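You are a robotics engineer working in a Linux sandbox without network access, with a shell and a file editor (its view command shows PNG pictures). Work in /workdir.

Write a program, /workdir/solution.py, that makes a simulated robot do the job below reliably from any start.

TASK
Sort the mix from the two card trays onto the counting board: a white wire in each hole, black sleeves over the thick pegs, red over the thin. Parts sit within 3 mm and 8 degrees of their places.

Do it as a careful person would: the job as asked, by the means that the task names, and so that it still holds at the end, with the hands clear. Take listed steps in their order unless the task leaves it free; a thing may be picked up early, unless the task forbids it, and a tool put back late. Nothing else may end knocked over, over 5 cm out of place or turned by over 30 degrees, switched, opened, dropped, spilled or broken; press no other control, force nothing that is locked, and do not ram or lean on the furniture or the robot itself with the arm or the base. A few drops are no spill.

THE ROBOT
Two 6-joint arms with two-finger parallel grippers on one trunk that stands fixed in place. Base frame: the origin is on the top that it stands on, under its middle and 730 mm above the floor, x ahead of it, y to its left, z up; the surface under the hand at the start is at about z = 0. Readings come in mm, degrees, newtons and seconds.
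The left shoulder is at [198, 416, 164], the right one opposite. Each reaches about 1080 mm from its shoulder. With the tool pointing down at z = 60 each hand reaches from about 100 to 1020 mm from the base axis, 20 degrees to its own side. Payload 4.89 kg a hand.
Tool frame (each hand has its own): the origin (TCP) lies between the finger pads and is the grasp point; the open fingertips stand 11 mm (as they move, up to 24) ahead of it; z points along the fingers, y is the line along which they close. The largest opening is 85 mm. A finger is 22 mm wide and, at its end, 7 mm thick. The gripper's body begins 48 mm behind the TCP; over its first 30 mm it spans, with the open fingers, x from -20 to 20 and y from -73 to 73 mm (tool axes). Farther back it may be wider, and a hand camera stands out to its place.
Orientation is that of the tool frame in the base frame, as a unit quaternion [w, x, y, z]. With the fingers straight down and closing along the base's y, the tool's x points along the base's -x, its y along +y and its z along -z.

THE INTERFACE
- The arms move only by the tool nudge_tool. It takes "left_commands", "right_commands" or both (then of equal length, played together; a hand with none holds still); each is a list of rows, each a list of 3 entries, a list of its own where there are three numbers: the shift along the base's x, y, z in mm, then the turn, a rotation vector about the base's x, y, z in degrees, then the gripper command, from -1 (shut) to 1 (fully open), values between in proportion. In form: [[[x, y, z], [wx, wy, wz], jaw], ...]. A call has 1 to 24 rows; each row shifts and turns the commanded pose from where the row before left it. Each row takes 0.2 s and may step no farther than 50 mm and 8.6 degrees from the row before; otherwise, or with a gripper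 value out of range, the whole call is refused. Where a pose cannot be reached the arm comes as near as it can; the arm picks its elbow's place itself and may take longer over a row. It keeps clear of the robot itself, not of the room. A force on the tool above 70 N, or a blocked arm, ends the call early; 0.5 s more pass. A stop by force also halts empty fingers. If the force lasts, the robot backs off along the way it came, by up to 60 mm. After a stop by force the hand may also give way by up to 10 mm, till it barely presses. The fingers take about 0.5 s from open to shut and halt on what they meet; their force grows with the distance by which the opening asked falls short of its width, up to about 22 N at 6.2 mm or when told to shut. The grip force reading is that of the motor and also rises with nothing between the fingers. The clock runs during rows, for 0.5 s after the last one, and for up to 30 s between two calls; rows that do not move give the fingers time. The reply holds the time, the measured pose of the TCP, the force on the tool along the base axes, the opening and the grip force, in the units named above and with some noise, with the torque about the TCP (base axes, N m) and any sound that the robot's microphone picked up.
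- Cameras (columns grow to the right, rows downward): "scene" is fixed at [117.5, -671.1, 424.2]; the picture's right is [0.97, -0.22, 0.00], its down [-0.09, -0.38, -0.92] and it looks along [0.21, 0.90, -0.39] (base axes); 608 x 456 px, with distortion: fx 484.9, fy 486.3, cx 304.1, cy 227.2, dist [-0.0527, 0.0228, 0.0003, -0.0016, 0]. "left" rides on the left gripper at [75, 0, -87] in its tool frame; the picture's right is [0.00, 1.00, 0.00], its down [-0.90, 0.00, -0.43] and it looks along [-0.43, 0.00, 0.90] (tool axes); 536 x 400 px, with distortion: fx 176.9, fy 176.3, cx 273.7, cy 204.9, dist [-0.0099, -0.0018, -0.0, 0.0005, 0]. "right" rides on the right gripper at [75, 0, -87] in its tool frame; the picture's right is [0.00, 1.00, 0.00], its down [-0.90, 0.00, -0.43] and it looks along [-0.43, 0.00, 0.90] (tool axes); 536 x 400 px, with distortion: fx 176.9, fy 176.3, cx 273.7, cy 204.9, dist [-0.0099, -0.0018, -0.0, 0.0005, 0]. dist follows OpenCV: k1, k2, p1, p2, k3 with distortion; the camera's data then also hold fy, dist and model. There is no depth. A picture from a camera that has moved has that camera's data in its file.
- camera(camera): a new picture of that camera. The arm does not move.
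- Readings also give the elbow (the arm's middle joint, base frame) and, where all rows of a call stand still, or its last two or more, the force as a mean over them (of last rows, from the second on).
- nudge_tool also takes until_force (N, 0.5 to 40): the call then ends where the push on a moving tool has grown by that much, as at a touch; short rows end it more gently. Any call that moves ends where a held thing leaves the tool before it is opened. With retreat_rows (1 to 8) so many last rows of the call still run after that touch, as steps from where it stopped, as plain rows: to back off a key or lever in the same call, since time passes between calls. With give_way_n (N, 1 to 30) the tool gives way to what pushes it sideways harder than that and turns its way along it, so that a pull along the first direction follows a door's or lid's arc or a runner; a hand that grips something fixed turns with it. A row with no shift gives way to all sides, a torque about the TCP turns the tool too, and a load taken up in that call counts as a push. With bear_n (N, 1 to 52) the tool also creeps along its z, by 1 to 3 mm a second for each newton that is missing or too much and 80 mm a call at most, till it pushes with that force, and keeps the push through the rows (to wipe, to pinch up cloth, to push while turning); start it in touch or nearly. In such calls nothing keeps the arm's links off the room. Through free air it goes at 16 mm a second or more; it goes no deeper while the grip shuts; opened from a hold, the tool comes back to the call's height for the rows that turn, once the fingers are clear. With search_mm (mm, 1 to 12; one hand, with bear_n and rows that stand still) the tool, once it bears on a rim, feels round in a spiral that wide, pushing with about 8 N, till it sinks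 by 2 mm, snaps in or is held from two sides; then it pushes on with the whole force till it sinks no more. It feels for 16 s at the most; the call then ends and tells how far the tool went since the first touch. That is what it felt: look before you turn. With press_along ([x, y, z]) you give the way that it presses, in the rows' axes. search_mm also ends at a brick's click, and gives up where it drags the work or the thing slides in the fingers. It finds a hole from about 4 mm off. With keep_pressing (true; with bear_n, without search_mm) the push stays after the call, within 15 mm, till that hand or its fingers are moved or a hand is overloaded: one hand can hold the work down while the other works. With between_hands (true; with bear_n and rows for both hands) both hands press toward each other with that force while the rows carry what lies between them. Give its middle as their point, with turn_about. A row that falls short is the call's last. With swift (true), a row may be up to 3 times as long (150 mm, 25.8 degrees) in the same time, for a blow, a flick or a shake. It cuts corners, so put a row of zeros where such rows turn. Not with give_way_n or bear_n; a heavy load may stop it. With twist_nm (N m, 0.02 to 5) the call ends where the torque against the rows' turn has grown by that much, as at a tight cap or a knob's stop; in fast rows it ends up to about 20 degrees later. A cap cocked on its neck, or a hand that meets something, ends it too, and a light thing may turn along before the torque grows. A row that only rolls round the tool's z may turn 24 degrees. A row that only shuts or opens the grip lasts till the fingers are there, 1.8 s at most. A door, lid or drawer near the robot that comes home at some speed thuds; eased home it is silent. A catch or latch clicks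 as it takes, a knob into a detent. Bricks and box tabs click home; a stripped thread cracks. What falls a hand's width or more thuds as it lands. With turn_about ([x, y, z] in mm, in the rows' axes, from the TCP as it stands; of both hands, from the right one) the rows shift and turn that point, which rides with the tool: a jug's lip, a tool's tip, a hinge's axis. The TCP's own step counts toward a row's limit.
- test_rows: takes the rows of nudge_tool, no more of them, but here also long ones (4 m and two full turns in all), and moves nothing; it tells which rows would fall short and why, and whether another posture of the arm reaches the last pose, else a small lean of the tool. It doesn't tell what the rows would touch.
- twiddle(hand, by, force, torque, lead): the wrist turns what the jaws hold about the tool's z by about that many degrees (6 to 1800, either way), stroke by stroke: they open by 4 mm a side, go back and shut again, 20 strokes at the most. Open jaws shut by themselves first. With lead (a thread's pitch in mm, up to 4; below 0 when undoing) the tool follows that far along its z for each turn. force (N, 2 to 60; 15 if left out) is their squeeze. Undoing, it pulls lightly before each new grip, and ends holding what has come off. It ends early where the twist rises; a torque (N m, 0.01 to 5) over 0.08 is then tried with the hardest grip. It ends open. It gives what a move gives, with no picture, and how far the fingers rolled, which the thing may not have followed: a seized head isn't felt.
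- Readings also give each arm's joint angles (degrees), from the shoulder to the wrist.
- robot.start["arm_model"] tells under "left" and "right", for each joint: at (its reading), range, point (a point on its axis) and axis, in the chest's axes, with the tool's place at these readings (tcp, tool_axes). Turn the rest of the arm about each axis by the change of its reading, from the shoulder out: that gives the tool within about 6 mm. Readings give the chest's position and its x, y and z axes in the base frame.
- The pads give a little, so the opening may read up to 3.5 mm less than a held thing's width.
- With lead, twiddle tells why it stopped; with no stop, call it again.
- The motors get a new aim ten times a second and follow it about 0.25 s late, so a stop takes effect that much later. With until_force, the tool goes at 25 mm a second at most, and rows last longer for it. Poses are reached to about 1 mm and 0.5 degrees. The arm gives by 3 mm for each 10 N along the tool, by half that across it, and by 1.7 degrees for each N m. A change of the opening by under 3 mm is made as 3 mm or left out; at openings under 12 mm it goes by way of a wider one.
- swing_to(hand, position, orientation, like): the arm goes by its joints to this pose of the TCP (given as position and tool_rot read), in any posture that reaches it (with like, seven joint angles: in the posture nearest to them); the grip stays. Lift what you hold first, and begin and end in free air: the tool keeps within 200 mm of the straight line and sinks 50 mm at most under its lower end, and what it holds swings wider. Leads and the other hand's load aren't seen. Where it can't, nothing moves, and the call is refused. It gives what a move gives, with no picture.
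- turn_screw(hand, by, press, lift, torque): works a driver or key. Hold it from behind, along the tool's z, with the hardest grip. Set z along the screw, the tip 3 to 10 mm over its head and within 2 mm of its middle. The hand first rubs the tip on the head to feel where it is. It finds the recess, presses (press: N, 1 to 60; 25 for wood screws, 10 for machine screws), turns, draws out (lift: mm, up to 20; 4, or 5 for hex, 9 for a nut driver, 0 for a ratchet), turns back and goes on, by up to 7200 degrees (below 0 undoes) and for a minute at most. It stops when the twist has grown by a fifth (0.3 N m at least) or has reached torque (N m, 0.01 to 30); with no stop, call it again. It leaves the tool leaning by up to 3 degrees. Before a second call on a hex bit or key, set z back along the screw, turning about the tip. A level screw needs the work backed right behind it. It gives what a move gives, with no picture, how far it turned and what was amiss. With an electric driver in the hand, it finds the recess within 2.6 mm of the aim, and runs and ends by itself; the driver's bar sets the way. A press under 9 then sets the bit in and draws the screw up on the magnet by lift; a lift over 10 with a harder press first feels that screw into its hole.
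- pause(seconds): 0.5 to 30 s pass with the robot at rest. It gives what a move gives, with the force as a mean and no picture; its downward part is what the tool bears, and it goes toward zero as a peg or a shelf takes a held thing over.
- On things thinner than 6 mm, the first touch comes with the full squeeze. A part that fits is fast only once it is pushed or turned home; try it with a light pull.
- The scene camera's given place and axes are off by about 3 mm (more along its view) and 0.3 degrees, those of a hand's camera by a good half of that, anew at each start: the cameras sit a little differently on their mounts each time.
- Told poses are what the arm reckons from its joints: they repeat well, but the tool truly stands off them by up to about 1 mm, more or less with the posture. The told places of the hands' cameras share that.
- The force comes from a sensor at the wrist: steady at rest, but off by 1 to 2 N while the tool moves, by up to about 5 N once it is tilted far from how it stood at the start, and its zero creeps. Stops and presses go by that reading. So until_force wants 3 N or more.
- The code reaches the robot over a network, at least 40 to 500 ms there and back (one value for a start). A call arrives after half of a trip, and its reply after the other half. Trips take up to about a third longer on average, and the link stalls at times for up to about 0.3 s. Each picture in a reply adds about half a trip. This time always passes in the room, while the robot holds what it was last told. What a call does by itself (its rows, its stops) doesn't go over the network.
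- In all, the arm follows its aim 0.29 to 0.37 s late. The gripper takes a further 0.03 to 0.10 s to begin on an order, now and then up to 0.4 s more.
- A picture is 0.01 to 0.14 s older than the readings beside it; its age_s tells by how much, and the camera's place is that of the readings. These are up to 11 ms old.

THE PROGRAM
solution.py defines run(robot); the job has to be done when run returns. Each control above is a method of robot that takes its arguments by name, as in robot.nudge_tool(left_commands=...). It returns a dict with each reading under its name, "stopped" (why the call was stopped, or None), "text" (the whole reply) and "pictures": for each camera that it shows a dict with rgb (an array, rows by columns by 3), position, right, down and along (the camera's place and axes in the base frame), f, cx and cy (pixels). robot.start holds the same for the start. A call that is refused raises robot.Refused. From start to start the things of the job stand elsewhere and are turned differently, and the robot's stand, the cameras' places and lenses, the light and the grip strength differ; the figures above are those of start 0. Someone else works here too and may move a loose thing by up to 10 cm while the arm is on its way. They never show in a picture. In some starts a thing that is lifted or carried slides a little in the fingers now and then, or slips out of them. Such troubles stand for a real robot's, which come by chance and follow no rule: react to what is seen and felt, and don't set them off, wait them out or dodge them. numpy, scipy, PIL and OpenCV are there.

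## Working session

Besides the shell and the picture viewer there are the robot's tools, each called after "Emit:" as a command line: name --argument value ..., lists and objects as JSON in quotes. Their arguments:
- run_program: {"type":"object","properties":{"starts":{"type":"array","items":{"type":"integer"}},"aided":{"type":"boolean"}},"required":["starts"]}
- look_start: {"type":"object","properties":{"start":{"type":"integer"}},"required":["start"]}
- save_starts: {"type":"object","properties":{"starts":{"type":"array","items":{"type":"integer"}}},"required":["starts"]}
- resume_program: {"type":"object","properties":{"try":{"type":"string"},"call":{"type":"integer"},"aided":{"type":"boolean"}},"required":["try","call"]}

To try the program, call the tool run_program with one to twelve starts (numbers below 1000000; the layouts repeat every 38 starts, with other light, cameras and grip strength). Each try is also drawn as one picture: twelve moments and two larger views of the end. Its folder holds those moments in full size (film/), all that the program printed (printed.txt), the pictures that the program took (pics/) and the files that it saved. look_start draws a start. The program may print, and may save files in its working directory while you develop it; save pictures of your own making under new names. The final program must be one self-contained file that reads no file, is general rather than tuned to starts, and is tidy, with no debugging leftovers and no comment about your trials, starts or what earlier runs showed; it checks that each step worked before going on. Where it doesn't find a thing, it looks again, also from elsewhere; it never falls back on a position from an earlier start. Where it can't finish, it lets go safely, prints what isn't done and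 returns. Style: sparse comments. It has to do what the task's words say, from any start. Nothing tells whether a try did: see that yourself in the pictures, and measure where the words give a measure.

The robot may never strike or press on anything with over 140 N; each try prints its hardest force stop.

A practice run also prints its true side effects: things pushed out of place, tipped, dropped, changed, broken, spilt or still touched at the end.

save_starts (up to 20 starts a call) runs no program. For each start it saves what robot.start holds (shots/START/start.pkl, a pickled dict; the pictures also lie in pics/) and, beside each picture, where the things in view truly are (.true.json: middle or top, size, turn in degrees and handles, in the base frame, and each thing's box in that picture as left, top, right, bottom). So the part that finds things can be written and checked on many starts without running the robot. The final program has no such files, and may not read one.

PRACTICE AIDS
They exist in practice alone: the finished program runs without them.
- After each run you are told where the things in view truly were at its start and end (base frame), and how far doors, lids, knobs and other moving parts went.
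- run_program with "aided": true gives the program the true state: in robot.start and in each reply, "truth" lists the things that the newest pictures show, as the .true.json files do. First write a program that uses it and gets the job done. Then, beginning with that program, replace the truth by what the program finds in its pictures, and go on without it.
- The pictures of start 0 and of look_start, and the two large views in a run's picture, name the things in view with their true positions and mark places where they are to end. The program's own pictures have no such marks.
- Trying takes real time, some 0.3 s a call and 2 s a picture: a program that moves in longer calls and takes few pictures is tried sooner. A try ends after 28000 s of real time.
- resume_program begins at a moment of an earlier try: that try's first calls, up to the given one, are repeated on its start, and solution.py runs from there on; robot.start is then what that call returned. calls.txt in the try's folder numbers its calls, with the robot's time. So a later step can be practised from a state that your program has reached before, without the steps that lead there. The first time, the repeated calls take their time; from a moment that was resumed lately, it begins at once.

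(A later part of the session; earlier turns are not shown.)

```bash
cd /workdir; cat src/c_vision.py
```

```text
# ---------------------------------------------------------------- vision

# Outlines of the gripper in a hand camera's picture (right half, as slopes from the optical axis).
SHUT_OUTLINE = np.array([(0, 0.35), (0, 0.06), (0.12, 0.06), (0.26, 0.26), (1.35, 0.92), (1.35, 1.3)])
OPEN_OUTLINE = np.array([(0.3, 0.6), (0.3, 0.1), (0.54, 0.1), (0.7, 0.35), (1.6, 0.9), (1.6, 1.3)])


class View:
    """A picture, white-balanced, with the pose of the camera that took it."""

    def __init__(self, picture, pose, opening, balance=1.0):
        self.rgb = (picture["rgb"] * balance).astype(np.float32)
        self.pose = pose
        self.focal = np.array([picture["f"], picture.get("fy", picture["f"])])
        self.middle = np.array([picture["cx"], picture["cy"]]) - 0.5
        self.distortion = picture.get("dist", np.zeros(5))
        half = OPEN_OUTLINE if opening > 70 else SHUT_OUTLINE + [max(opening - 3, 0) / 270, 0]
        outline = np.r_[half, half[::-1] * [-1, 1]] * self.focal + self.middle
        self.free = cv2.fillPoly(np.ones(self.rgb.shape[:2], np.float32), [outline.astype(np.int32)], 0)

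    def hide(self, spheres):
        """Leave out the pixels that these spheres cover."""
        rows, columns = self.free.shape
        slopes = (level_grid((2, 2), (columns, rows), 0, 4)[..., :2] - self.middle) / self.focal
        rays = unit(np.dstack([slopes, np.ones(slopes.shape[:2])]))
        centres = self.pose.local(spheres[:, :3])
        tangent = np.sqrt(np.maximum((centres**2).sum(1) - (spheres[:, 3] + 10) ** 2, 1))
        covered = (rays @ centres.T > tangent).any(2).T
        self.free[cv2.resize(np.uint8(covered), (columns, rows), interpolation=cv2.INTER_NEAREST) > 0] = 0

    def project(self, points):
        c = self.pose.local(points)
        depth = np.maximum(c[..., 2], 1e-3)
        x, y = np.clip(c[..., 0] / depth, -2.2, 2.2), np.clip(c[..., 1] / depth, -2.2, 2.2)
        k1, k2, p1, p2, k3 = self.distortion
        r2 = x * x + y * y
        gain = 1 + r2 * (k1 + r2 * (k2 + r2 * k3))
        bent = [x * gain + 2 * p1 * x * y + p2 * (r2 + 2 * x * x), y * gain + 2 * p2 * x * y + p1 * (r2 + 2 * y * y)]
        return np.stack(bent, -1) * self.focal + self.middle

    def sees(self, points):
        return sample(self.free, self.project(points)) > 0.99

    def look(self, points):
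        """Colours at these points, and which of them are in the picture and clear of the gripper."""
        pixels = self.project(points)
        return sample(self.rgb, pixels), sample(self.free, pixels) > 0.99


def sample(image, pixels):
    grid = np.asarray(pixels, np.float32).reshape(-1, pixels.shape[-2] if pixels.ndim > 1 else 1, 2)
    values = cv2.remap(image, grid, None, cv2.INTER_LINEAR)
    return values.reshape(pixels.shape[:-1] + image.shape[2:])


def level_grid(low, high, height, step):
    x, y = np.meshgrid(np.arange(low[0], high[0], step), np.arange(low[1], high[1], step), indexing="ij")
    return np.stack([x, y, np.full(x.shape, float(height))], -1)


def white_balance(views):
    """Gains that make the bench top grey."""
    grid = level_grid((100, -300), (550, 700), 0, 10)
    colours = np.concatenate([rgb[seen] for rgb, seen in (view.look(grid) for view in views)])
    colours = colours[(colours[:, 2] > np.median(colours[:, 2])) & (colours.max(1) < 252)]
    tint = np.median(colours / colours.mean(1, keepdims=True), axis=0)
    return 1 / tint


def edge_points(edges, spacing):
    """Points along edges (start, end, way to the bright side), with those directions."""
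    rows = []
    for start, end, bright in np.array(edges, float):
        length = np.linalg.norm(end - start)
        margin = min(2.5, 0.25 * length) / length
        for share in np.linspace(margin, 1 - margin, max(3, int(length / spacing))):
            rows.append((start + share * (end - start), (end - start) / length, bright))
    return np.array(rows).transpose(1, 0, 2)


def brightness(rgb):
    return rgb[..., 1:].mean(-1)


def paleness(rgb):
    return 200 * rgb[..., 2] / (rgb[..., 0] + 5)


def find_edges(view, shade, points, along, bright, reach):
    """The strongest step to bright across each edge point: pixel, normal and whether one was found."""
    pixels = view.project(points)
    tangent = unit(view.project(points + 0.1 * along) - pixels + 1e-9)
    normal = tangent[:, ::-1] * [1, -1]
    normal *= np.sign(((view.project(points + 0.1 * bright) - pixels) * normal).sum(1, keepdims=True))
    steps = np.arange(-reach - 0.75, reach + 0.8, 0.25)
    grey = shade(view.rgb)
    probes = (pixels[:, None, None] + steps[:, None, None] * normal[:, None, None]
              + np.array([[-1], [0], [1]]) * tangent[:, None, None])
    profile = ndimage.map_coordinates(grey, [probes[..., 1], probes[..., 0]], mode="nearest").mean(2)
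    slope = profile[:, 6:] - profile[:, :-6]
    best = slope.argmax(1)
    found = (best > 0) & (best < slope.shape[1] - 1) & (slope.max(1) > 0.07 * profile.max(1) + 2)
    best = best.clip(1, slope.shape[1] - 2)
    before, peak, after = (slope[np.arange(len(best)), best + k] for k in (-1, 0, 1))
    offset = steps[best + 3] + 0.125 * (before - after) / np.minimum(before - 2 * peak + after, -1e-6)
    return pixels + offset[:, None] * normal, normal, found


def fit_edges(sightings, pose, spread, reaches, shade=brightness, masked=True):
    """Move a rigid thing until its edges (in its own axes, per view) meet those in the pictures.

    Returns the new pose and the share of edge points that agree with it."""
    change = np.zeros(6)
    for reach in reaches:
        now = pose.nudged(change)
        matches, tried = [], 0
        for view, (points, along, bright) in sightings:
            pixels, normal, found = find_edges(view, shade, now(points), along @ now.R.T, bright @ now.R.T, reach)
            seen = view.sees(now(points)) | (not masked)
            tried += seen.sum()
            matches.append((view, points[found & seen], pixels[found & seen], normal[found & seen]))

        def misses(change):
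            moved = pose.nudged(change)
            return np.concatenate([((v.project(moved(p)) - px) * n).sum(1) for v, p, px, n in matches])

        def cost(change):
            miss = misses(change) / (0.15 * reach)
            return np.r_[np.sign(miss) * np.sqrt(np.log1p(miss**2)), change / spread]

        change = least_squares(cost, change, x_scale=spread, max_nfev=15).x
    return pose.nudged(change), (np.abs(misses(change)) < 0.6).sum() / max(tried, 30)


def calibrate(views, opening):
    """The camera's pose in tool axes, from where the open fingertips show (views in tool axes)."""
    near, far, edges = 8.9, -10.5, []
    for s in (-1, 1):
        y = s * opening / 2
        edges += [((near, y + s, 0), (near, y + 6 * s, 0), Z), ((near, y, 0), (far, y, 0), Z),
                  ((far, y, 0), (far, y, -14), -s * Y)]
    sightings = [(view, edge_points(edges, 1.5)) for view in views]
    tips, spread, fits = 11.0 * Z, np.array([2, 2, 3, 0.02, 0.02, 0.02]), []
    for guess in product((0, 3, -3), (0, 3, -3), (0, 5, -5)):
        fits.append(fit_edges(sightings, Pose(tips + guess, np.eye(3)), spread, (5, 2.5, 1.5, 1.5), masked=False))
        if fits[-1][1] > 0.9:
            break
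    seen, share = max(fits, key=lambda fit: fit[1])
    return views[0].pose.moved(tips - seen.p), share


def box_outline(eye, low, high, sides):
    """Top edges of a box that stand against a brighter ground, as seen from eye."""
    edges = []
    for axis, sign in sides:
        start, end = np.array([low[0], low[1], high[2]], float), np.array(high, float)
        start[axis] = end[axis] = (high if sign > 0 else low)[axis]
        if sign * (eye[axis] - start[axis]) > 0:
            start[2] = end[2] = low[2]
        edges.append((start, end, sign * np.eye(3)[axis]))
    return edges


def tray_edges(eye):
    sides = [(0, -1), (0, 1), (1, -1), (1, 1)]
    return edge_points(box_outline(eye, [*-TRAY_HALF, 0], [*TRAY_HALF, TRAY_RIM], sides), 6)


def board_edges(eye):
    (x, y), top = BOARD_HALF, BOARD_TOP
    outline = box_outline(eye, [-x, -y, 0], [STRIP_FRONT - 25, y, top], [(0, -1), (1, -1), (1, 1)])
    outline += box_outline(eye, [STRIP_FRONT, -y, 0], [x, y, STRIP_TOP], [(0, 1), (1, -1), (1, 1)])
    edges = [edge for edge in outline if edge[0][2] > 0]
    edges += box_outline(eye, [STRIP_FRONT, -y, top], [x, y, STRIP_TOP], [(0, -1)])
    panels = [[(a, -50, top), (b, -50, top), (b, 50, top), (a, 50, top)] for a, b in LABELS]
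    if STRIP_FRONT - eye[0] > 0.25 * eye[2]:
        panels.append([(STRIP_FRONT, s, z) for s, z in ((-50, 17), (-50, 31), (50, 31), (50, 17))])
    for corners in np.array(panels, float):
        for a, b in zip(corners, np.roll(corners, 1, 0)):
            edges.append((a, b, unit(corners.mean(0) - (a + b) / 2)))
    return edge_points(edges, 4)


def fit_board(views, pose, spread, reaches):
    return fit_edges([(v, board_edges(pose.local(v.pose.p))) for v in views], pose, np.array(spread), reaches)


def refit_board(view, pose):
    return fit_board([view], pose, [2, 2, 2, 0.3, 0.3, 0.3], (4, 2, 1.5))


def fit_tray(views, pose):
    sightings = [(v, tray_edges(pose.local(v.pose.p))) for v in views]
    return fit_edges(sightings, pose, np.array([6, 6, 0.01, 0.01, 0.01, 3]), (4, 2.5, 2), paleness)


def board_tints(x, y):
    tints = np.zeros(x.shape + (2,), np.float32)
    on = (abs(x) < BOARD_HALF[0]) & (abs(y) < BOARD_HALF[1])
    tints[on] = 0.27, 0.12
    tints[on & (x > STRIP_FRONT)] = 0.30, 0.22
    for a, b in LABELS:
        tints[(x > a) & (x < b) & (abs(y) < 50)] = 0.1, 0.05
    return tints, (abs(x) < BOARD_HALF[0] + 16) & (abs(y) < BOARD_HALF[1] + 16)


def tray_tints(x, y):
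    on = (abs(x) < TRAY_HALF[0]) & (abs(y) < TRAY_HALF[1])
    return on[..., None] * np.float32([0.18, 0.06]), (abs(x) < TRAY_HALF[0] + 16) & (abs(y) < TRAY_HALF[1] + 16)


def match_tints(views, template, yaws, count):
    """The best places on the bench for a flat pattern of brown tints."""
    step, half = 5.0, 38
    grid = level_grid((-120, -520), (860, 960), BOARD_TOP, step)
    total, weight = 0, 0
    for view in views:
        rgb, seen = view.look(grid)
        tints = (rgb[..., :1] - rgb[..., [2, 1]]) / (rgb.sum(2, keepdims=True) + 10)
        total, weight = total + tints.clip(0, 0.35) * seen[..., None], weight + seen[..., None]
    tints = np.float32(total / np.maximum(weight, 1))
    around = level_grid([-half * step] * 2, [half * step + 1] * 2, 0, step)
    scores = []
    for yaw in yaws:
        local = flat(0, 0, yaw).local(around)
        pattern, mask = template(local[..., 0], local[..., 1])
        mask = np.float32(mask)[..., None].repeat(2, 2)
        scores.append(-cv2.matchTemplate(tints, pattern, cv2.TM_SQDIFF, mask=mask) / (pattern**2).sum())
    scores, places = np.array(scores), grid[half:-half, half:-half]
    poses = []
    for _ in range(count):
        k, i, j = np.unravel_index(scores.argmax(), scores.shape)
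        poses.append(flat(*places[i, j, :2], yaws[k]))
        scores[:, np.linalg.norm(places - places[i, j], axis=2) < 150] = -np.inf
    return poses


def find_board(views):
    guesses = match_tints(views, board_tints, np.arange(-100, 100, 4), 3)
    fits = [fit_board(views, guess, [6, 6, 0.01, 0.01, 0.01, 3], (4, 2.5, 1.5)) for guess in guesses]
    return max(fits, key=lambda fit: fit[1])


def find_trays(views):
    """Likely trays with the share of their edges that show, the likeliest first."""
    guesses = match_tints(views, tray_tints, np.arange(-90, 90, 4), 6)
    return sorted((fit_tray(views, guess) for guess in guesses), key=lambda fit: -fit[1])


def spot_parts(view, kind, low, high, height):
    """Lying parts of one kind in a rectangle of the bench: (centre, axis), the clearest first."""
    pad = 40
    grid = level_grid(np.subtract(low, pad), np.add(high, pad), height, 1.0)
    rgb, seen = view.look(grid)
    if not seen.any():
        return []
    score = cv2.GaussianBlur(rgb @ np.float32(kind.tint) / np.median(rgb[seen][:, 0]), (0, 0), 0.4 + kind.radius / 4)
    score[~seen] = np.nan
    rows, columns = score.shape
    half, flank = kind.length / 2, 1.25 * kind.radius + 3.5
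    best = np.zeros((rows - 2 * pad, columns - 2 * pad))
    azimuths = np.zeros_like(best)
    for azimuth in np.arange(0, 180, 4 if kind is WIRE else 12):
        axes = turn(azimuth * Z)[:2, :2]

        def at(along, across):
            i, j = (axes @ [along, across]).round().astype(int) + pad
            return score[i:i + best.shape[0], j:j + best.shape[1]]

        stations = np.linspace(-1, 1, 5) * (half - 4)
        inside = np.sort([at(s, 0) for s in stations], axis=0)
        around = [sum(at(s, side * flank) for s in stations[::2]) / 3 for side in (-1, 1)]
        around += [at(side * (half + flank - 1), 0) for side in (-1, 1)]
        contrast = np.nan_to_num(inside[:2].mean(0) - np.max(around, axis=0) + 0 * inside[-1])
        azimuths[contrast > best] = azimuth
        best = np.maximum(best, contrast)
    found = []
    while best.max() > 0.12 and len(found) < 20:
        i, j = np.unravel_index(best.argmax(), best.shape)
        found.append((grid[i + pad, j + pad], heading(azimuths[i, j])))
        cv2.circle(best, (int(j), int(i)), 14, 0, -1)
    return found


def outline_distance(view, kind, centre, axis, pixels):
    """Signed distance of pixels from the outline of a part (negative inside)."""
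    across = unit(np.cross(axis, centre - view.pose.p))
    angles = np.linspace(0, 2 * np.pi, 20, endpoint=False)[:, None]
    ring = kind.radius * (np.cos(angles) * across + np.sin(angles) * np.cross(axis, across))
    rims = view.project(np.r_[ring + axis * kind.length / 2, ring - axis * kind.length / 2] + centre)
    hull = rims[cv2.convexHull(np.float32(rims), returnPoints=False)[:, 0]]
    normals = unit((np.roll(hull, -1, 0) - hull)[:, ::-1] * [1, -1] + 1e-12)
    return (pixels @ normals.T - (hull * normals).sum(1)).max(1)


def fit_part(view, kind, place, spread, blurs=(2.0, 0.8)):
    """Fit the outline of a part, whose centre and axis are place(change), to the picture.

    Returns the change, the contrast to the ground and the share of variation that the outline explains."""
    change = np.zeros(len(spread))
    for blur in blurs:
        centre, axis = place(change)
        ends = view.project(centre + np.outer([-0.5, 0.5], axis * kind.length))
        margin = 3 + 2.5 * blur
        size = margin + 2 + 1.5 * kind.radius * view.focal[0] / np.linalg.norm(centre - view.pose.p)
        low, high = np.maximum(ends.min(0) - size, 0), np.minimum(ends.max(0) + size, view.free.shape[::-1])
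        pixels = level_grid(low.astype(int), high.astype(int), 0, 1)[..., :2].reshape(-1, 2)
        pixels = pixels[outline_distance(view, kind, centre, axis, pixels) < margin]
        column, row = pixels.astype(int).T
        usable = view.free[row, column] > 0
        if usable.sum() < max(20, 0.6 * len(usable)):
            return change, 0.0, 0.0
        pixels, column, row = pixels[usable], column[usable], row[usable]
        image = cv2.GaussianBlur(view.rgb @ np.float32(kind.tint), (0, 0), max(blur - 0.6, 0.1))
        score = image[row, column] / np.percentile(view.rgb[row, column, 0], 75)
        score -= score.mean()

        def explain(change):
            cover = ndtr(-outline_distance(view, kind, *place(change), pixels) / blur)
            cover -= cover.mean()
            contrast = max(cover @ score, 0) / (cover @ cover + 1e-9)
            return contrast, score - contrast * cover

        def cost(change):
            return np.r_[explain(change)[1] / score.std(), change / spread]

        change = least_squares(cost, change, x_scale=spread, max_nfev=15).x
    contrast, rest = explain(change)
    return change, contrast, 1 - rest.var() / score.var()


def fit_loose(view, part, blurs=(2.0, 0.8)):
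    def place(change):
        return part.centre + [change[0], change[1], 0], turn(change[2] * Z) @ part.axis

    change, contrast, explained = fit_part(view, part.kind, place, np.array([4.0, 4.0, 15.0]), blurs)
    return Part(part.kind, *place(change)), contrast, explained


def gauge(view, tool, load):
    """A held sleeve, in tool axes, as the picture shows it from its bore and its lower end; None if they don't show."""
    eye, kind, step = tool.local(view.pose.p) * [1, 0, 1], load.kind, 0.05
    pinch = load.centre + (kind.holds[0] - 2 - kind.length / 2) * load.axis

    def moved(change):
        rotation = turn(change[2] * Y)
        shift = change[0] * load.axis + change[1] * np.cross(Y, load.axis)
        return Part(kind, pinch + rotation @ (load.centre - pinch) + shift, rotation @ load.axis)

    def sights(part):
        rim = kind.radius * np.cross(Y, part.axis)
        rays = np.array([2 * part.centre - part.tip, part.tip + rim, part.tip - rim]) - eye
        angles = np.degrees(np.arctan2(-rays[:, 0], rays[:, 2]))
        return np.array([angles[0], angles[1:].max()])

    def around(centre, offset):
        return np.interp(centre + offset, angles, profile)

    angles = np.arange(15, 58, step)
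    rays = turn(-angles[:, None] * Y)[:, :, 2]
    points = eye + 120 * rays[:, None] + np.linspace(-0.3, 0.3, 5)[:, None] * kind.radius * Y
    profile = ndimage.gaussian_filter1d(sample(view.rgb, view.project(tool(points)))[..., 1].mean(1), 0.2 / step)
    offsets, wall = np.arange(-4, 4, step), 0.38 * kind.radius
    bores, ends = sights(load)[:, None] + offsets
    darkness = np.log((np.minimum(around(bores, -wall), around(bores, wall)) + 10) / (around(bores, 0) + 10))
    bore = (darkness - 0.02 * offsets**2).argmax()
    rise = (around(ends, 0.5) - around(ends, -0.5)) / around(ends, 1).max() * (ends > bores[bore] + 1.8 * wall)
    end = (rise - 0.02 * offsets**2).argmax()
    gauge.debug = darkness[bore], rise[end], offsets[bore], offsets[end]
    if darkness[bore] < 0.2 or rise[end] < 0.1:
        return None
    seen, spread = np.array([bores[bore], ends[end]]), np.array([2.0, 0.8, 4.0])
    return moved(least_squares(lambda c: np.r_[(sights(moved(c)) - seen) / 0.15, c / spread], np.zeros(3)).x)


def wire_shows(view, board, slot):
    """Whether a thin line rises out of this hole; only the stretch that shows clear of the hole counts."""
    mouth = board(slot.at(STRIP_TOP))
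    sight = mouth - view.pose.p
    across, steepness = unit(np.cross(Z, sight)), -sight[2] / np.linalg.norm(sight[:2])
    offsets, slants = np.meshgrid(np.arange(-2, 2.1, 0.5), np.arange(-0.12, 0.13, 0.02))
    heights = np.linspace(4.5, 10.5, 5)[:, None, None] * np.clip(steepness, 1, 3.2)
    line = mouth + heights[..., None] * Z + (offsets + heights * slants)[..., None] * across
    wire, left, right = (np.log(view.look(line + side * 3.5 * across)[0] + 10) for side in (0, -1, 1))
    ridge = ((wire - left) * (wire - right)).sum(-1)
    if steepness > 1.5:
        ridge *= wire[..., 2] > left[..., 2]
    wire_shows.debug = np.sqrt(np.median(ridge, axis=0).max().clip(0))
    return wire_shows.debug > (0.45 if steepness > 1.5 else 0.15)


def is_seated(view, board, slot):
    if slot.kind is WIRE:
        return wire_shows(view, board, slot)
    seated = Part(slot.kind, board(slot.at(BOARD_TOP + slot.kind.length / 2)), -Z)
    seen, contrast, explained = fit_loose(view, seated)
    is_seated.debug = contrast, explained, np.linalg.norm(seen.centre - seated.centre)
    return (explained > 0.55 and contrast > (0.3 if slot.kind is BLACK else 0.15)
            and np.linalg.norm(seen.centre - seated.centre) < 3.5)


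def tall_points(first, second):
    """Edge points of whatever stands high on the bench, by stereo between two views."""
    eye = first.pose.p
    ground = level_grid(eye[:2] - [200, 600], eye[:2] + [900, 600], 0, 4.0)
    heights = eye[2] * (1 - 1 / np.linspace(1, eye[2] / (eye[2] - CARD_HEIGHT), 50))

    def texture(view):
        grey = np.log(view.rgb.mean(2) + 15)
        return np.dstack([cv2.GaussianBlur(grey, (0, 0), 0.9) - cv2.GaussianBlur(grey, (0, 0), 3), view.free])

    def mean(image):
        return cv2.blur(image, (7, 7))

    own, free = np.moveaxis(sample(texture(first), first.project(ground)), -1, 0)
    keep = (mean(own * own) > 0.03**2) & (mean(free) > 0.99)
    image, scores = texture(second), []
    for height in heights:
        other, free = np.moveaxis(sample(image, second.project(eye + (ground - eye) * (1 - height / eye[2]))), -1, 0)
        scores.append((2 * mean(own * other) / (mean(own * own + other * other) + 1e-6) * (mean(free) > 0.99))[keep])
    scores = np.array(scores)
    best, top = scores.argmax(0), scores.max(0)
    rival = np.where(abs(np.arange(len(heights))[:, None] - best) > 3, scores, -1).max(0)
    sure = (top > 0.85) & (rival < top - 0.15) & (heights[best] > 45)
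    return eye + (ground[keep][sure] - eye) * (1 - heights[best[sure], None] / eye[2])


def find_card(points, facing):
    """The middle of the leaning card's foot and its half width (wider where its ends are in doubt)."""
    def depths(yaw):
        return points @ (heading(yaw) - np.tan(np.radians(CARD_LEAN)) * Z)

    yaws, bins = facing + np.arange(-45, 46), np.arange(0, 1000, 3)
    votes = np.array([np.convolve(np.histogram(depths(yaw), bins)[0], [1, 1, 1], "same") for yaw in yaws])
    k, i = np.unravel_index(votes.argmax(), votes.shape)
    if votes.max() < 300:
        return None
    foot = flat(*(bins[i] + 1.5) * heading(yaws[k])[:2], yaws[k])
    sideways = foot.local(points[abs(depths(yaws[k]) - bins[i] - 1.5) < 5])[:, 1]
    middles = np.arange(-900, 900, 5)
    held = (abs(sideways - middles[:, None]) < CARD_WIDTH / 2).sum(1)
    middles = middles[held >= 0.995 * held.max()]
    return Pose(foot(middles.mean() * Y), foot.R), (CARD_WIDTH + np.ptp(middles)) / 2


def never_bare(views, grid):
    """Where on the bench the views show something, but none of them the bare top."""
    shown = bare = np.zeros(grid.shape[:2], bool)
    for view in views:
        rgb, seen = view.look(grid)
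        light = rgb.mean(2)
        grey = np.ptp(rgb, axis=2) < 0.18 * light
        shown, bare = shown | seen, bare | (seen & grey & (light > 0.4 * np.median(light[seen & grey])))
    return shown & ~bare
```

```bash
cd /workdir; cat src/d_room.py src/e_hand.py
```

```text
# ---------------------------------------------------------------- the room and ways through it

SAFE_HEIGHT, WALL = 290.0, 395.0
MAP_LOW, MAP_HIGH, MAP_STEP = np.array([-100.0, -700.0]), np.array([1000.0, 1100.0]), 10.0
TRUNK = np.array([(0, 0, z, 55) for z in (0, 25, 50)]
                 + [(x, y, 96, 20) for x in np.linspace(-105, 65, 9) for y in (-20, 0, 20)]
                 + [(-5 - 0.22 * z, 0, 100 + z, 22) for z in range(0, 300, 25)], float)
WORK_GAP, TRAVEL_GAP = 1.0, 12.0


def box(frame, low, high):
    return Pose(frame(np.add(low, high) / 2), frame.R), np.subtract(high, low) / 2


def part_box(part):
    across = unit(np.cross(part.axis, X if abs(part.axis[2]) > 0.7 else Z))
    axes = np.stack([part.axis, across, np.cross(part.axis, across)], 1)
    return Pose(part.centre, axes), np.array([part.kind.length / 2, part.kind.radius, part.kind.radius])


def box_distance(boxes, points):
    centres, axes, halves = (np.array(a) for a in zip(*[(f.p, f.R, half) for f, half in boxes]))
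    local = (points @ np.hstack(axes)).reshape(points.shape[:-1] + (-1, 3)) - np.einsum("bi,bij->bj", centres, axes)
    excess = abs(local) - halves
    return (np.linalg.norm(excess.clip(0), axis=-1) + excess.max(-1).clip(None, 0)).min(-1)


def sphere_gap(centres, radii, others, other_radii):
    return (np.linalg.norm(centres[:, :, None] - others[..., None, :, :], axis=-1)
            - radii[:, None] - other_radii).min((1, 2))


def arm_spheres(side, q, width):
    """Centres (per row of q) and radii of the spheres of an arm, followed by those of its hand."""
    places, axes, centres = forward(side, q)
    hand = hand_spheres(width)
    centres = np.concatenate([centres, hand[:, :3] @ axes.transpose(0, 2, 1) + places[:, None]], 1)
    return centres, np.r_[TUBE_RADII, hand[:, 3]]


@dataclass(eq=False)
class Slot:
    kind: Kind
    y: float
    filled: bool = False
    misses: int = 0

    def at(self, height):
        return np.array([self.kind.row, self.y, height])


class Room:
    """What is known of the bench."""

    def __init__(self):
        self.board, self.card, self.clutter = None, None, None
        self.trays, self.loose, self.missed = [], [], []
        self.slots = [Slot(kind, 42.0 * (i - (kind.count - 1) / 2)) for kind in KINDS for i in range(kind.count)]

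    def seated(self, slot):
        return Part(slot.kind, self.board(slot.at(BOARD_TOP + slot.kind.length / 2)), -Z)

    def misses(self, part):
        """How often taking a part from about here has gone wrong."""
        return sum(p.kind is part.kind and np.linalg.norm(p.centre - part.centre) < 20 for p in self.missed)

    def vacant(self, kind):
        return [slot for slot in self.slots if slot.kind is kind and not slot.filled]

    def heights(self, points):
        """Of the board, the trays or the bench under these points."""
        x, y, _ = self.board.local(points).T
        heights = ((abs(x) < BOARD_HALF[0]) & (abs(y) < BOARD_HALF[1])) * np.where(x > STRIP_FRONT, STRIP_TOP, BOARD_TOP)
        for tray in self.trays:
            x, y, _ = abs(tray.local(points)).T
            outside = np.maximum(x - TRAY_HALF[0], y - TRAY_HALF[1])
            rail = (abs(x - RAIL_OFFSET) < RAIL_HALF[0]) & (y < RAIL_HALF[1])
            heights = np.select([outside > 0, outside > -2, rail], [heights, TRAY_RIM, RAIL_TOP], TRAY_FLOOR)
        return heights

    def ground(self, point):
        return float(np.median(self.heights(point + 10 * turn(np.arange(0, 360, 24)[:, None] * Z)[:, :, 0])))

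    def settle(self, kind, centre, axis):
        """A part as it would rest along this line: standing, lying, across rails or propped on an edge."""
        spot = centre * [1, 1, 0]
        if abs(axis[2]) > 0.9:
            return Part(kind, spot + (self.ground(spot) + kind.length / 2) * Z, -Z)
        level = unit(axis * [1, 1, 0])
        stations, slopes = np.linspace(-1, 1, 31) * (kind.length / 2 - 2), np.linspace(-0.6, 0.6, 61)
        rests = (self.heights(spot + np.outer(stations, level)) - np.outer(slopes, stations)).max(1)
        best = (rests + abs(slopes)).argmin()
        return Part(kind, spot + (rests[best] + kind.radius) * Z, unit(level + slopes[best] * Z))

    def hides(self, sight):
        """Whether a line of sight passes the card or a part that stands on the board."""
        boxes = self.card_boxes() + [part_box(self.seated(slot)) for slot in self.slots if slot.filled]
        return bool(boxes) and box_distance(boxes, sight).min() < 2

    def card_boxes(self):
        if not self.card:
            return []
        foot, half = self.card
        face = foot @ Pose(0 * Z, turn(CARD_LEAN * Y))
        return [box(face, [-5, -half, 0], [40, half, CARD_HEIGHT / np.cos(np.radians(CARD_LEAN))]),
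                box(foot, [90, -half, 0], [CARD_DEPTH, half, 0.75 * CARD_HEIGHT])]

    def boxes(self, skip=None):
        if self.clutter is None:
            return [box(flat(0, 0, 0), [280, -900, 0], [1200, 1200, SAFE_HEIGHT])]
        x, y = BOARD_HALF
        boxes = [box(self.board, [-x, -y, 0], [x, y, BOARD_TOP]),
                 box(self.board, [STRIP_FRONT, -y, 0], [x, y, STRIP_TOP]),
                 box(self.board, [WALL, -2000, 0], [WALL + 500, 2000, 2000])]
        for slot in self.slots:
            if slot.filled and slot is not skip:
                boxes.append(part_box(self.seated(slot)))
            elif slot.kind is not WIRE and slot is not skip:
                r = slot.kind.radius / 2 * (X + Y)
                boxes.append(box(self.board, slot.at(0) - r, slot.at(slot.kind.mouth) + r))
        x, y = TRAY_HALF + 2
        for tray in self.trays:
            boxes.append(box(tray, [-x, -y, 0], [x, y, TRAY_FLOOR]))
            for s in (-1, 1):
                boxes += [(Pose(tray([s * (x - 3), 0, 0]), tray.R), [3, y, TRAY_RIM + 1]),
                          (Pose(tray([0, s * (y - 3), 0]), tray.R), [x, 3, TRAY_RIM + 1]),
                          (Pose(tray([s * RAIL_OFFSET, 0, 0]), tray.R), [*RAIL_HALF, RAIL_TOP])]
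        return boxes + self.card_boxes() + [part_box(part) for part in self.loose if part is not skip]

    def map_clutter(self, views):
        """Take all that isn't bare bench or a known thing for something tall."""
        grid = level_grid(MAP_LOW, MAP_HIGH, 0, MAP_STEP)
        self.clutter = np.full(grid.shape[:2], 1e3)
        unknown = never_bare(views, grid) & (box_distance(self.boxes(), grid) > 35)
        unknown = ndimage.binary_opening(unknown, np.ones((4, 4)))
        if unknown.any():
            self.clutter = (ndimage.distance_transform_edt(~unknown) - 1) * MAP_STEP

    def distance(self, points, skip=None):
        gap = np.minimum(box_distance(self.boxes(skip), points), points[..., 2])
        if self.clutter is not None:
            cells = np.moveaxis((points[..., :2] - MAP_LOW) / MAP_STEP, -1, 0)
            beside = ndimage.map_coordinates(self.clutter, cells, order=1, mode="nearest")
            gap = np.minimum(gap, np.maximum(beside, points[..., 2] - SAFE_HEIGHT))
        return gap

    def clearance(self, hand, q, width, skip=None, load=None):
        """For each row of joint angles: the least gap to the room, and to spare from the robot itself."""
        centres, radii = arm_spheres(hand.side, q, width)
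        tube = np.r_[TUBE, np.full(len(radii) - len(TUBE), 8)]
        padded = radii + np.where(radii > 30, 10, np.where(radii > 10, 3, 0))
        padded[:len(TUBE)] = TUBE_RADII + TUBE_MARGINS
        moving = tube > 1
        gap = (self.distance(centres[:, moving], skip) - padded[moving]).min(1)
        if load is not None:
            places, axes, _ = forward(hand.side, q)
            points = load.centre + np.outer(np.linspace(-0.5, 0.5, 7), load.axis * load.kind.length)
            points = points @ axes.transpose(0, 2, 1) + places[:, None]
            gap = np.minimum(gap, self.distance(points, skip).min(1) - load.kind.radius)
        coarse = radii > 3
        far, grip = coarse & (tube > 5), coarse & (tube == 8)
        body = np.r_[TRUNK, hand.other.spheres()]
        own = [sphere_gap(centres[:, far], radii[far], centres[:, tube < 3], radii[tube < 3]) - 36,
               sphere_gap(centres[:, grip], radii[grip], centres[:, tube == 4], radii[tube == 4]) - 30,
               sphere_gap(centres[:, coarse], radii[coarse], body[:, :3], body[:, 3]) - 30]
        return gap, np.min(own, axis=0)

    def gap_along(self, hand, poses, width, skip=None):
        """The least gap over these tool poses (far below 0 if out of reach), and how strained the arm is there."""
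        q = []
        for pose in poses:
            q.append(inverse(hand.side, pose))
            if not in_range(q[-1]):
                return -1e3, 0.0
        q = np.array(q)
        gap, spare = self.clearance(hand, q, width, skip)
        slack = np.degrees(np.minimum(q - JOINT_RANGE[0], JOINT_RANGE[1] - q).min(0))
        strain = 0.1 * max(0, 15 - spare.min()) + 0.15 * (np.array([10, 10, 10, 10, 25, 15]) - slack).clip(0).sum()
        return (gap.min() if spare.min() > 0 else -1e3), strain

    def route(self, hand, start, goal, width, load=None):
        """Joint angles of a clear way between two tool poses, with the gap at each; or None."""
        side = hand.side
        first, last = inverse(side, start), inverse(side, goal)
        if first is None or not in_range(last):
            return None
        gap, spare = self.clearance(hand, np.array([first, last]), width, load=load)
        if gap[1] < 0 or spare[1] < -1:
            return None

        def clear(*corners):
            if not all(q is first or in_range(q) for q in corners):
                return False
            path = joint_path(side, corners)
            for q in (path[::5], path):
                away = np.linalg.norm(forward(side, q)[0][:, None] - [start.p, goal.p], axis=2)
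                gaps, spares = self.clearance(hand, q, width, load=load)
                if np.any(gaps < (gap + 0.15 * away - 1).min(1).clip(None, TRAVEL_GAP)) \
                        or spares.min() < min(spare.min(), 0) - 3:
                    return False
            return True

        plain = ([first, *(inverse(side, end.moved(height * Z)) for end in (start, goal) if height), last]
                 for height in (0, 30, 70, 130, 200))
        corners = next((c for c in plain if clear(*c)), None) or explore(first, last, inverse(side, hand.home), clear)
        if corners is None:
            return None
        path = joint_path(side, corners)
        return path, self.clearance(hand, path, width, load=load)[0]


def explore(first, last, home, clear, rng=np.random.default_rng(0)):
    """Grow random trees of joint angles from both ends until they meet; the corners of the way, or None."""
    def nearest(tree, q):
        return min(tree, key=lambda chain: np.linalg.norm((chain[-1] - q) * [1, 1, 1, 0.5, 0.5, 0.25]))

    trees = [[first]], [[last]]
    for i in range(300):
        own, other = trees[i % 2], trees[1 - i % 2]
        target = rng.dirichlet([1, 1, 1]) @ [first, last, home] + rng.normal(size=6) * [0.3, 0.3, 0.3, 0.5, 0.5, 0.8]
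        chain = nearest(own, target)
        new = chain[-1] + (target - chain[-1]) * rng.choice([0.15, 0.4, 1])
        if clear(chain[-1], new):
            own.append(chain + [new])
            if clear(new, nearest(other, new)[-1]):
                rest = (own[-1] + nearest(other, new)[::-1])[::-1 if i % 2 else 1]
                corners = [rest.pop(0)]
                while rest:
                    skipped = next((k for k in range(len(rest) - 1, 0, -1) if clear(corners[-1], rest[k])), 0)
                    corners, rest = corners + [rest[skipped]], rest[skipped + 1:]
                return corners
    return None


def joint_path(side, corners):
    """Joint angles through the corners, in steps of at most a third of what one row can take."""
    path = [corners[0]]
    for a, b in zip(corners, corners[1:]):
        places, axes, _ = forward(side, np.linspace(a, b, 21))
        shift = np.linalg.norm(np.diff(places, axis=0), axis=1).max()
        angle = np.linalg.norm(turn_between(axes[:-1], axes[1:]), axis=1).max()
        path += list(np.linspace(a, b, 2 + int(20 * max(shift / 13, angle / 2.7)))[1:])


# ---------------------------------------------------------------- moving a hand

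HOMES = {"left": (345, 540, 420), "right": (290, -250, 420)}


class Setback(Exception):
    """A step didn't work; the job looks again and goes on."""


class Slip(Setback):
    """What was held has left the fingers, or moved far in them."""


class Hand:
    def __init__(self, robot, reading, room, side):
        self.robot, self.reading, self.room, self.side = robot, reading, room, side
        self.other = None
        self.home = Pose(np.array(HOMES[side], float), leaning(0, 0))
        self.asked = 85.0
        self.load, self.origin = None, None
        self.balance = 1.0
        picture = robot.start["pictures"][side]
        axes = Rotation.from_matrix(np.array([picture[k] for k in ("right", "down", "along")]).T).as_matrix()
        self.mount = self.pose.inverse() @ Pose(np.array(picture["position"], float), axes)

    @property
    def pose(self):
        rotation = Rotation.from_quat(np.roll(self.reading[self.side + "_tool_rot"], -1))
        return Pose(np.array(self.reading[self.side + "_position"], float), rotation.as_matrix())

    @property
    def width(self):
        return self.reading[self.side + "_gripper_width"]

    @property
    def force(self):
        return np.array(self.reading[self.side + "_force"], float)

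    def spheres(self):
        joints = np.radians(np.delete(self.reading[self.side + "_joint angles"], 2))
        q = inverse(self.side, self.pose)
        centres, radii = arm_spheres(self.side, joints if q is None else q, self.width)
        return np.c_[centres[0], radii][radii > 3]

    def rows(self, poses, rest=0):
        jaw = float(np.clip(self.asked / 42.5 - 1, -1, 1))
        steps = [[(b.p - a.p).tolist(), turn_between(a.R, b.R).tolist(), jaw]
                 for a, b in zip([self.pose, *poses], poses)]
        return steps + [[[0, 0, 0], [0, 0, 0], jaw]] * rest

    def play(self, poses, rest=0, guard=None):
        """Go through the poses. With a guard (N), stop at a touch and tell whether there was one."""
        rows = self.rows(poses, rest)
        options = {"until_force": guard} if guard else {}
        for i in range(0, len(rows), 24):
            try:
                self.reading.update(self.robot.nudge_tool(**{self.side + "_commands": rows[i:i + 24]}, **options))
            except self.robot.Refused as refusal:
                raise Setback(f"the {self.side} hand's move was refused") from refusal
            stopped = self.reading["stopped"]
            if stopped and "left the tool" in stopped:
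                raise Slip(f"something slipped in the {self.side} hand")
            if stopped and guard and "force" in stopped:
                return True
            if stopped:
                raise Setback(f"{self.side} hand {stopped}")
        if poses and (np.linalg.norm(self.pose.p - poses[-1].p) > 5
                      or np.linalg.norm(turn_between(self.pose.R, poses[-1].R)) > 3):
            raise Setback(f"the {self.side} hand fell short")
        return False

    def grip(self, width):
        self.asked = width
        for _ in range(3):
            with suppress(Slip):
                self.play([], rest=4)
                break

    def holds(self, kind):
        if kind.squeeze:
            return self.reading[self.side + "_grip_force"] > 0.5 and self.width < 2 * kind.radius + 1.2
        return max(2 * kind.radius - 2.5, 1.4) < self.width < 2 * kind.radius + 1.2

    def take(self, kind):
        """Shut on a part and tell whether it is held. A flattened or wedged sleeve is gripped anew."""
        for attempt in range(7):
            unloaded = self.force[2]
            self.grip(kind.squeeze)
            held = self.holds(kind)
            wedged = kind is RED and self.force[2] - unloaded > 0.7 + attempt
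            if held and self.width > kind.squeeze and not wedged:
                return True
            self.grip(kind.opening)
            if not held:
                break
        return False

    def let_go(self):
        self.grip(self.load.kind.opening)
        self.load = None

    def shift(self, way, step=25, **options):
        return self.play(line(self.pose, self.pose.moved(way), step), **options)

    def trim(self, point, aim):
        """Bring a point of the tool over the aim. The arm takes whole millimetres and half degrees."""
        for _ in range(3):
            pose = self.pose
            miss = (aim - pose(point)) * [1, 1, 0]
            if np.linalg.norm(miss) < 0.3:
                break
            shift = np.round(0.85 * miss)
            tilt = np.degrees(np.cross(Z, miss - shift) / (pose.R @ point)[2])
            self.play([pose.nudged(np.r_[shift, np.round(2 * tilt).clip(-1, 1) / 2])], rest=1)

    def reaches(self, poses):
        answer = self.robot.test_rows(**{self.side + "_commands": self.rows(poses)})
        return "fall short" not in answer["text"]

    def travel(self, goal, rest=2):
        route = self.room.route(self, self.pose, goal, max(self.width, self.asked), self.load)
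        if route is None:
            raise Setback(f"no clear way for the {self.side} hand")
        (path, gaps), poses, i = route, [], 0
        places, axes, _ = forward(self.side, path)
        while (i := i + int(np.clip(gaps[i:i + 4].min() / 8, 1, 3))) < len(path) - 1:
            poses.append(Pose(places[i], axes[i]))
        self.play(poses + [goal], rest)

    def go_home(self):
        if np.linalg.norm(self.pose.p - self.home.p) > 20:
            self.travel(self.home, rest=0)

    def snap(self):
        picture = self.robot.camera(camera=self.side)["pictures"][self.side]
        body = np.r_[TRUNK, self.other.spheres(), self.spheres()[:len(TUBE)][TUBE < 5]]
        return picture, self.pose, self.width, body

    def develop(self, picture, pose, width, body):
        view = View(picture, pose @ self.mount, width, self.balance)
        view.hide(body)
        return view

    def look(self):
        return self.develop(*self.snap())

    def adjust_camera(self, snaps):
        """Find the camera's true place and its colour cast from pictures taken with open fingers."""
        mount, share = calibrate([View(picture, self.mount, width) for picture, _, width, _ in snaps], snaps[0][2])
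        if share > 0.6:
            self.mount = mount
        self.balance = self.balance * white_balance([self.develop(*snap) for snap in snaps])
        return share > 0.6


def nearer_hand(hands, point):
    return min(hands, key=lambda hand: np.linalg.norm(point - SHOULDER * MIRROR[hand.side]))


def line(start, end, step):
    """Poses from start (left out) to end."""
    rotation = turn_between(start.R, end.R)
    count = int(max(np.linalg.norm(end.p - start.p) / step, np.linalg.norm(rotation) / 6) + 0.999) or 1
    return [start.nudged(np.r_[end.p - start.p, rotation] * (i + 1) / count) for i in range(count)]
```

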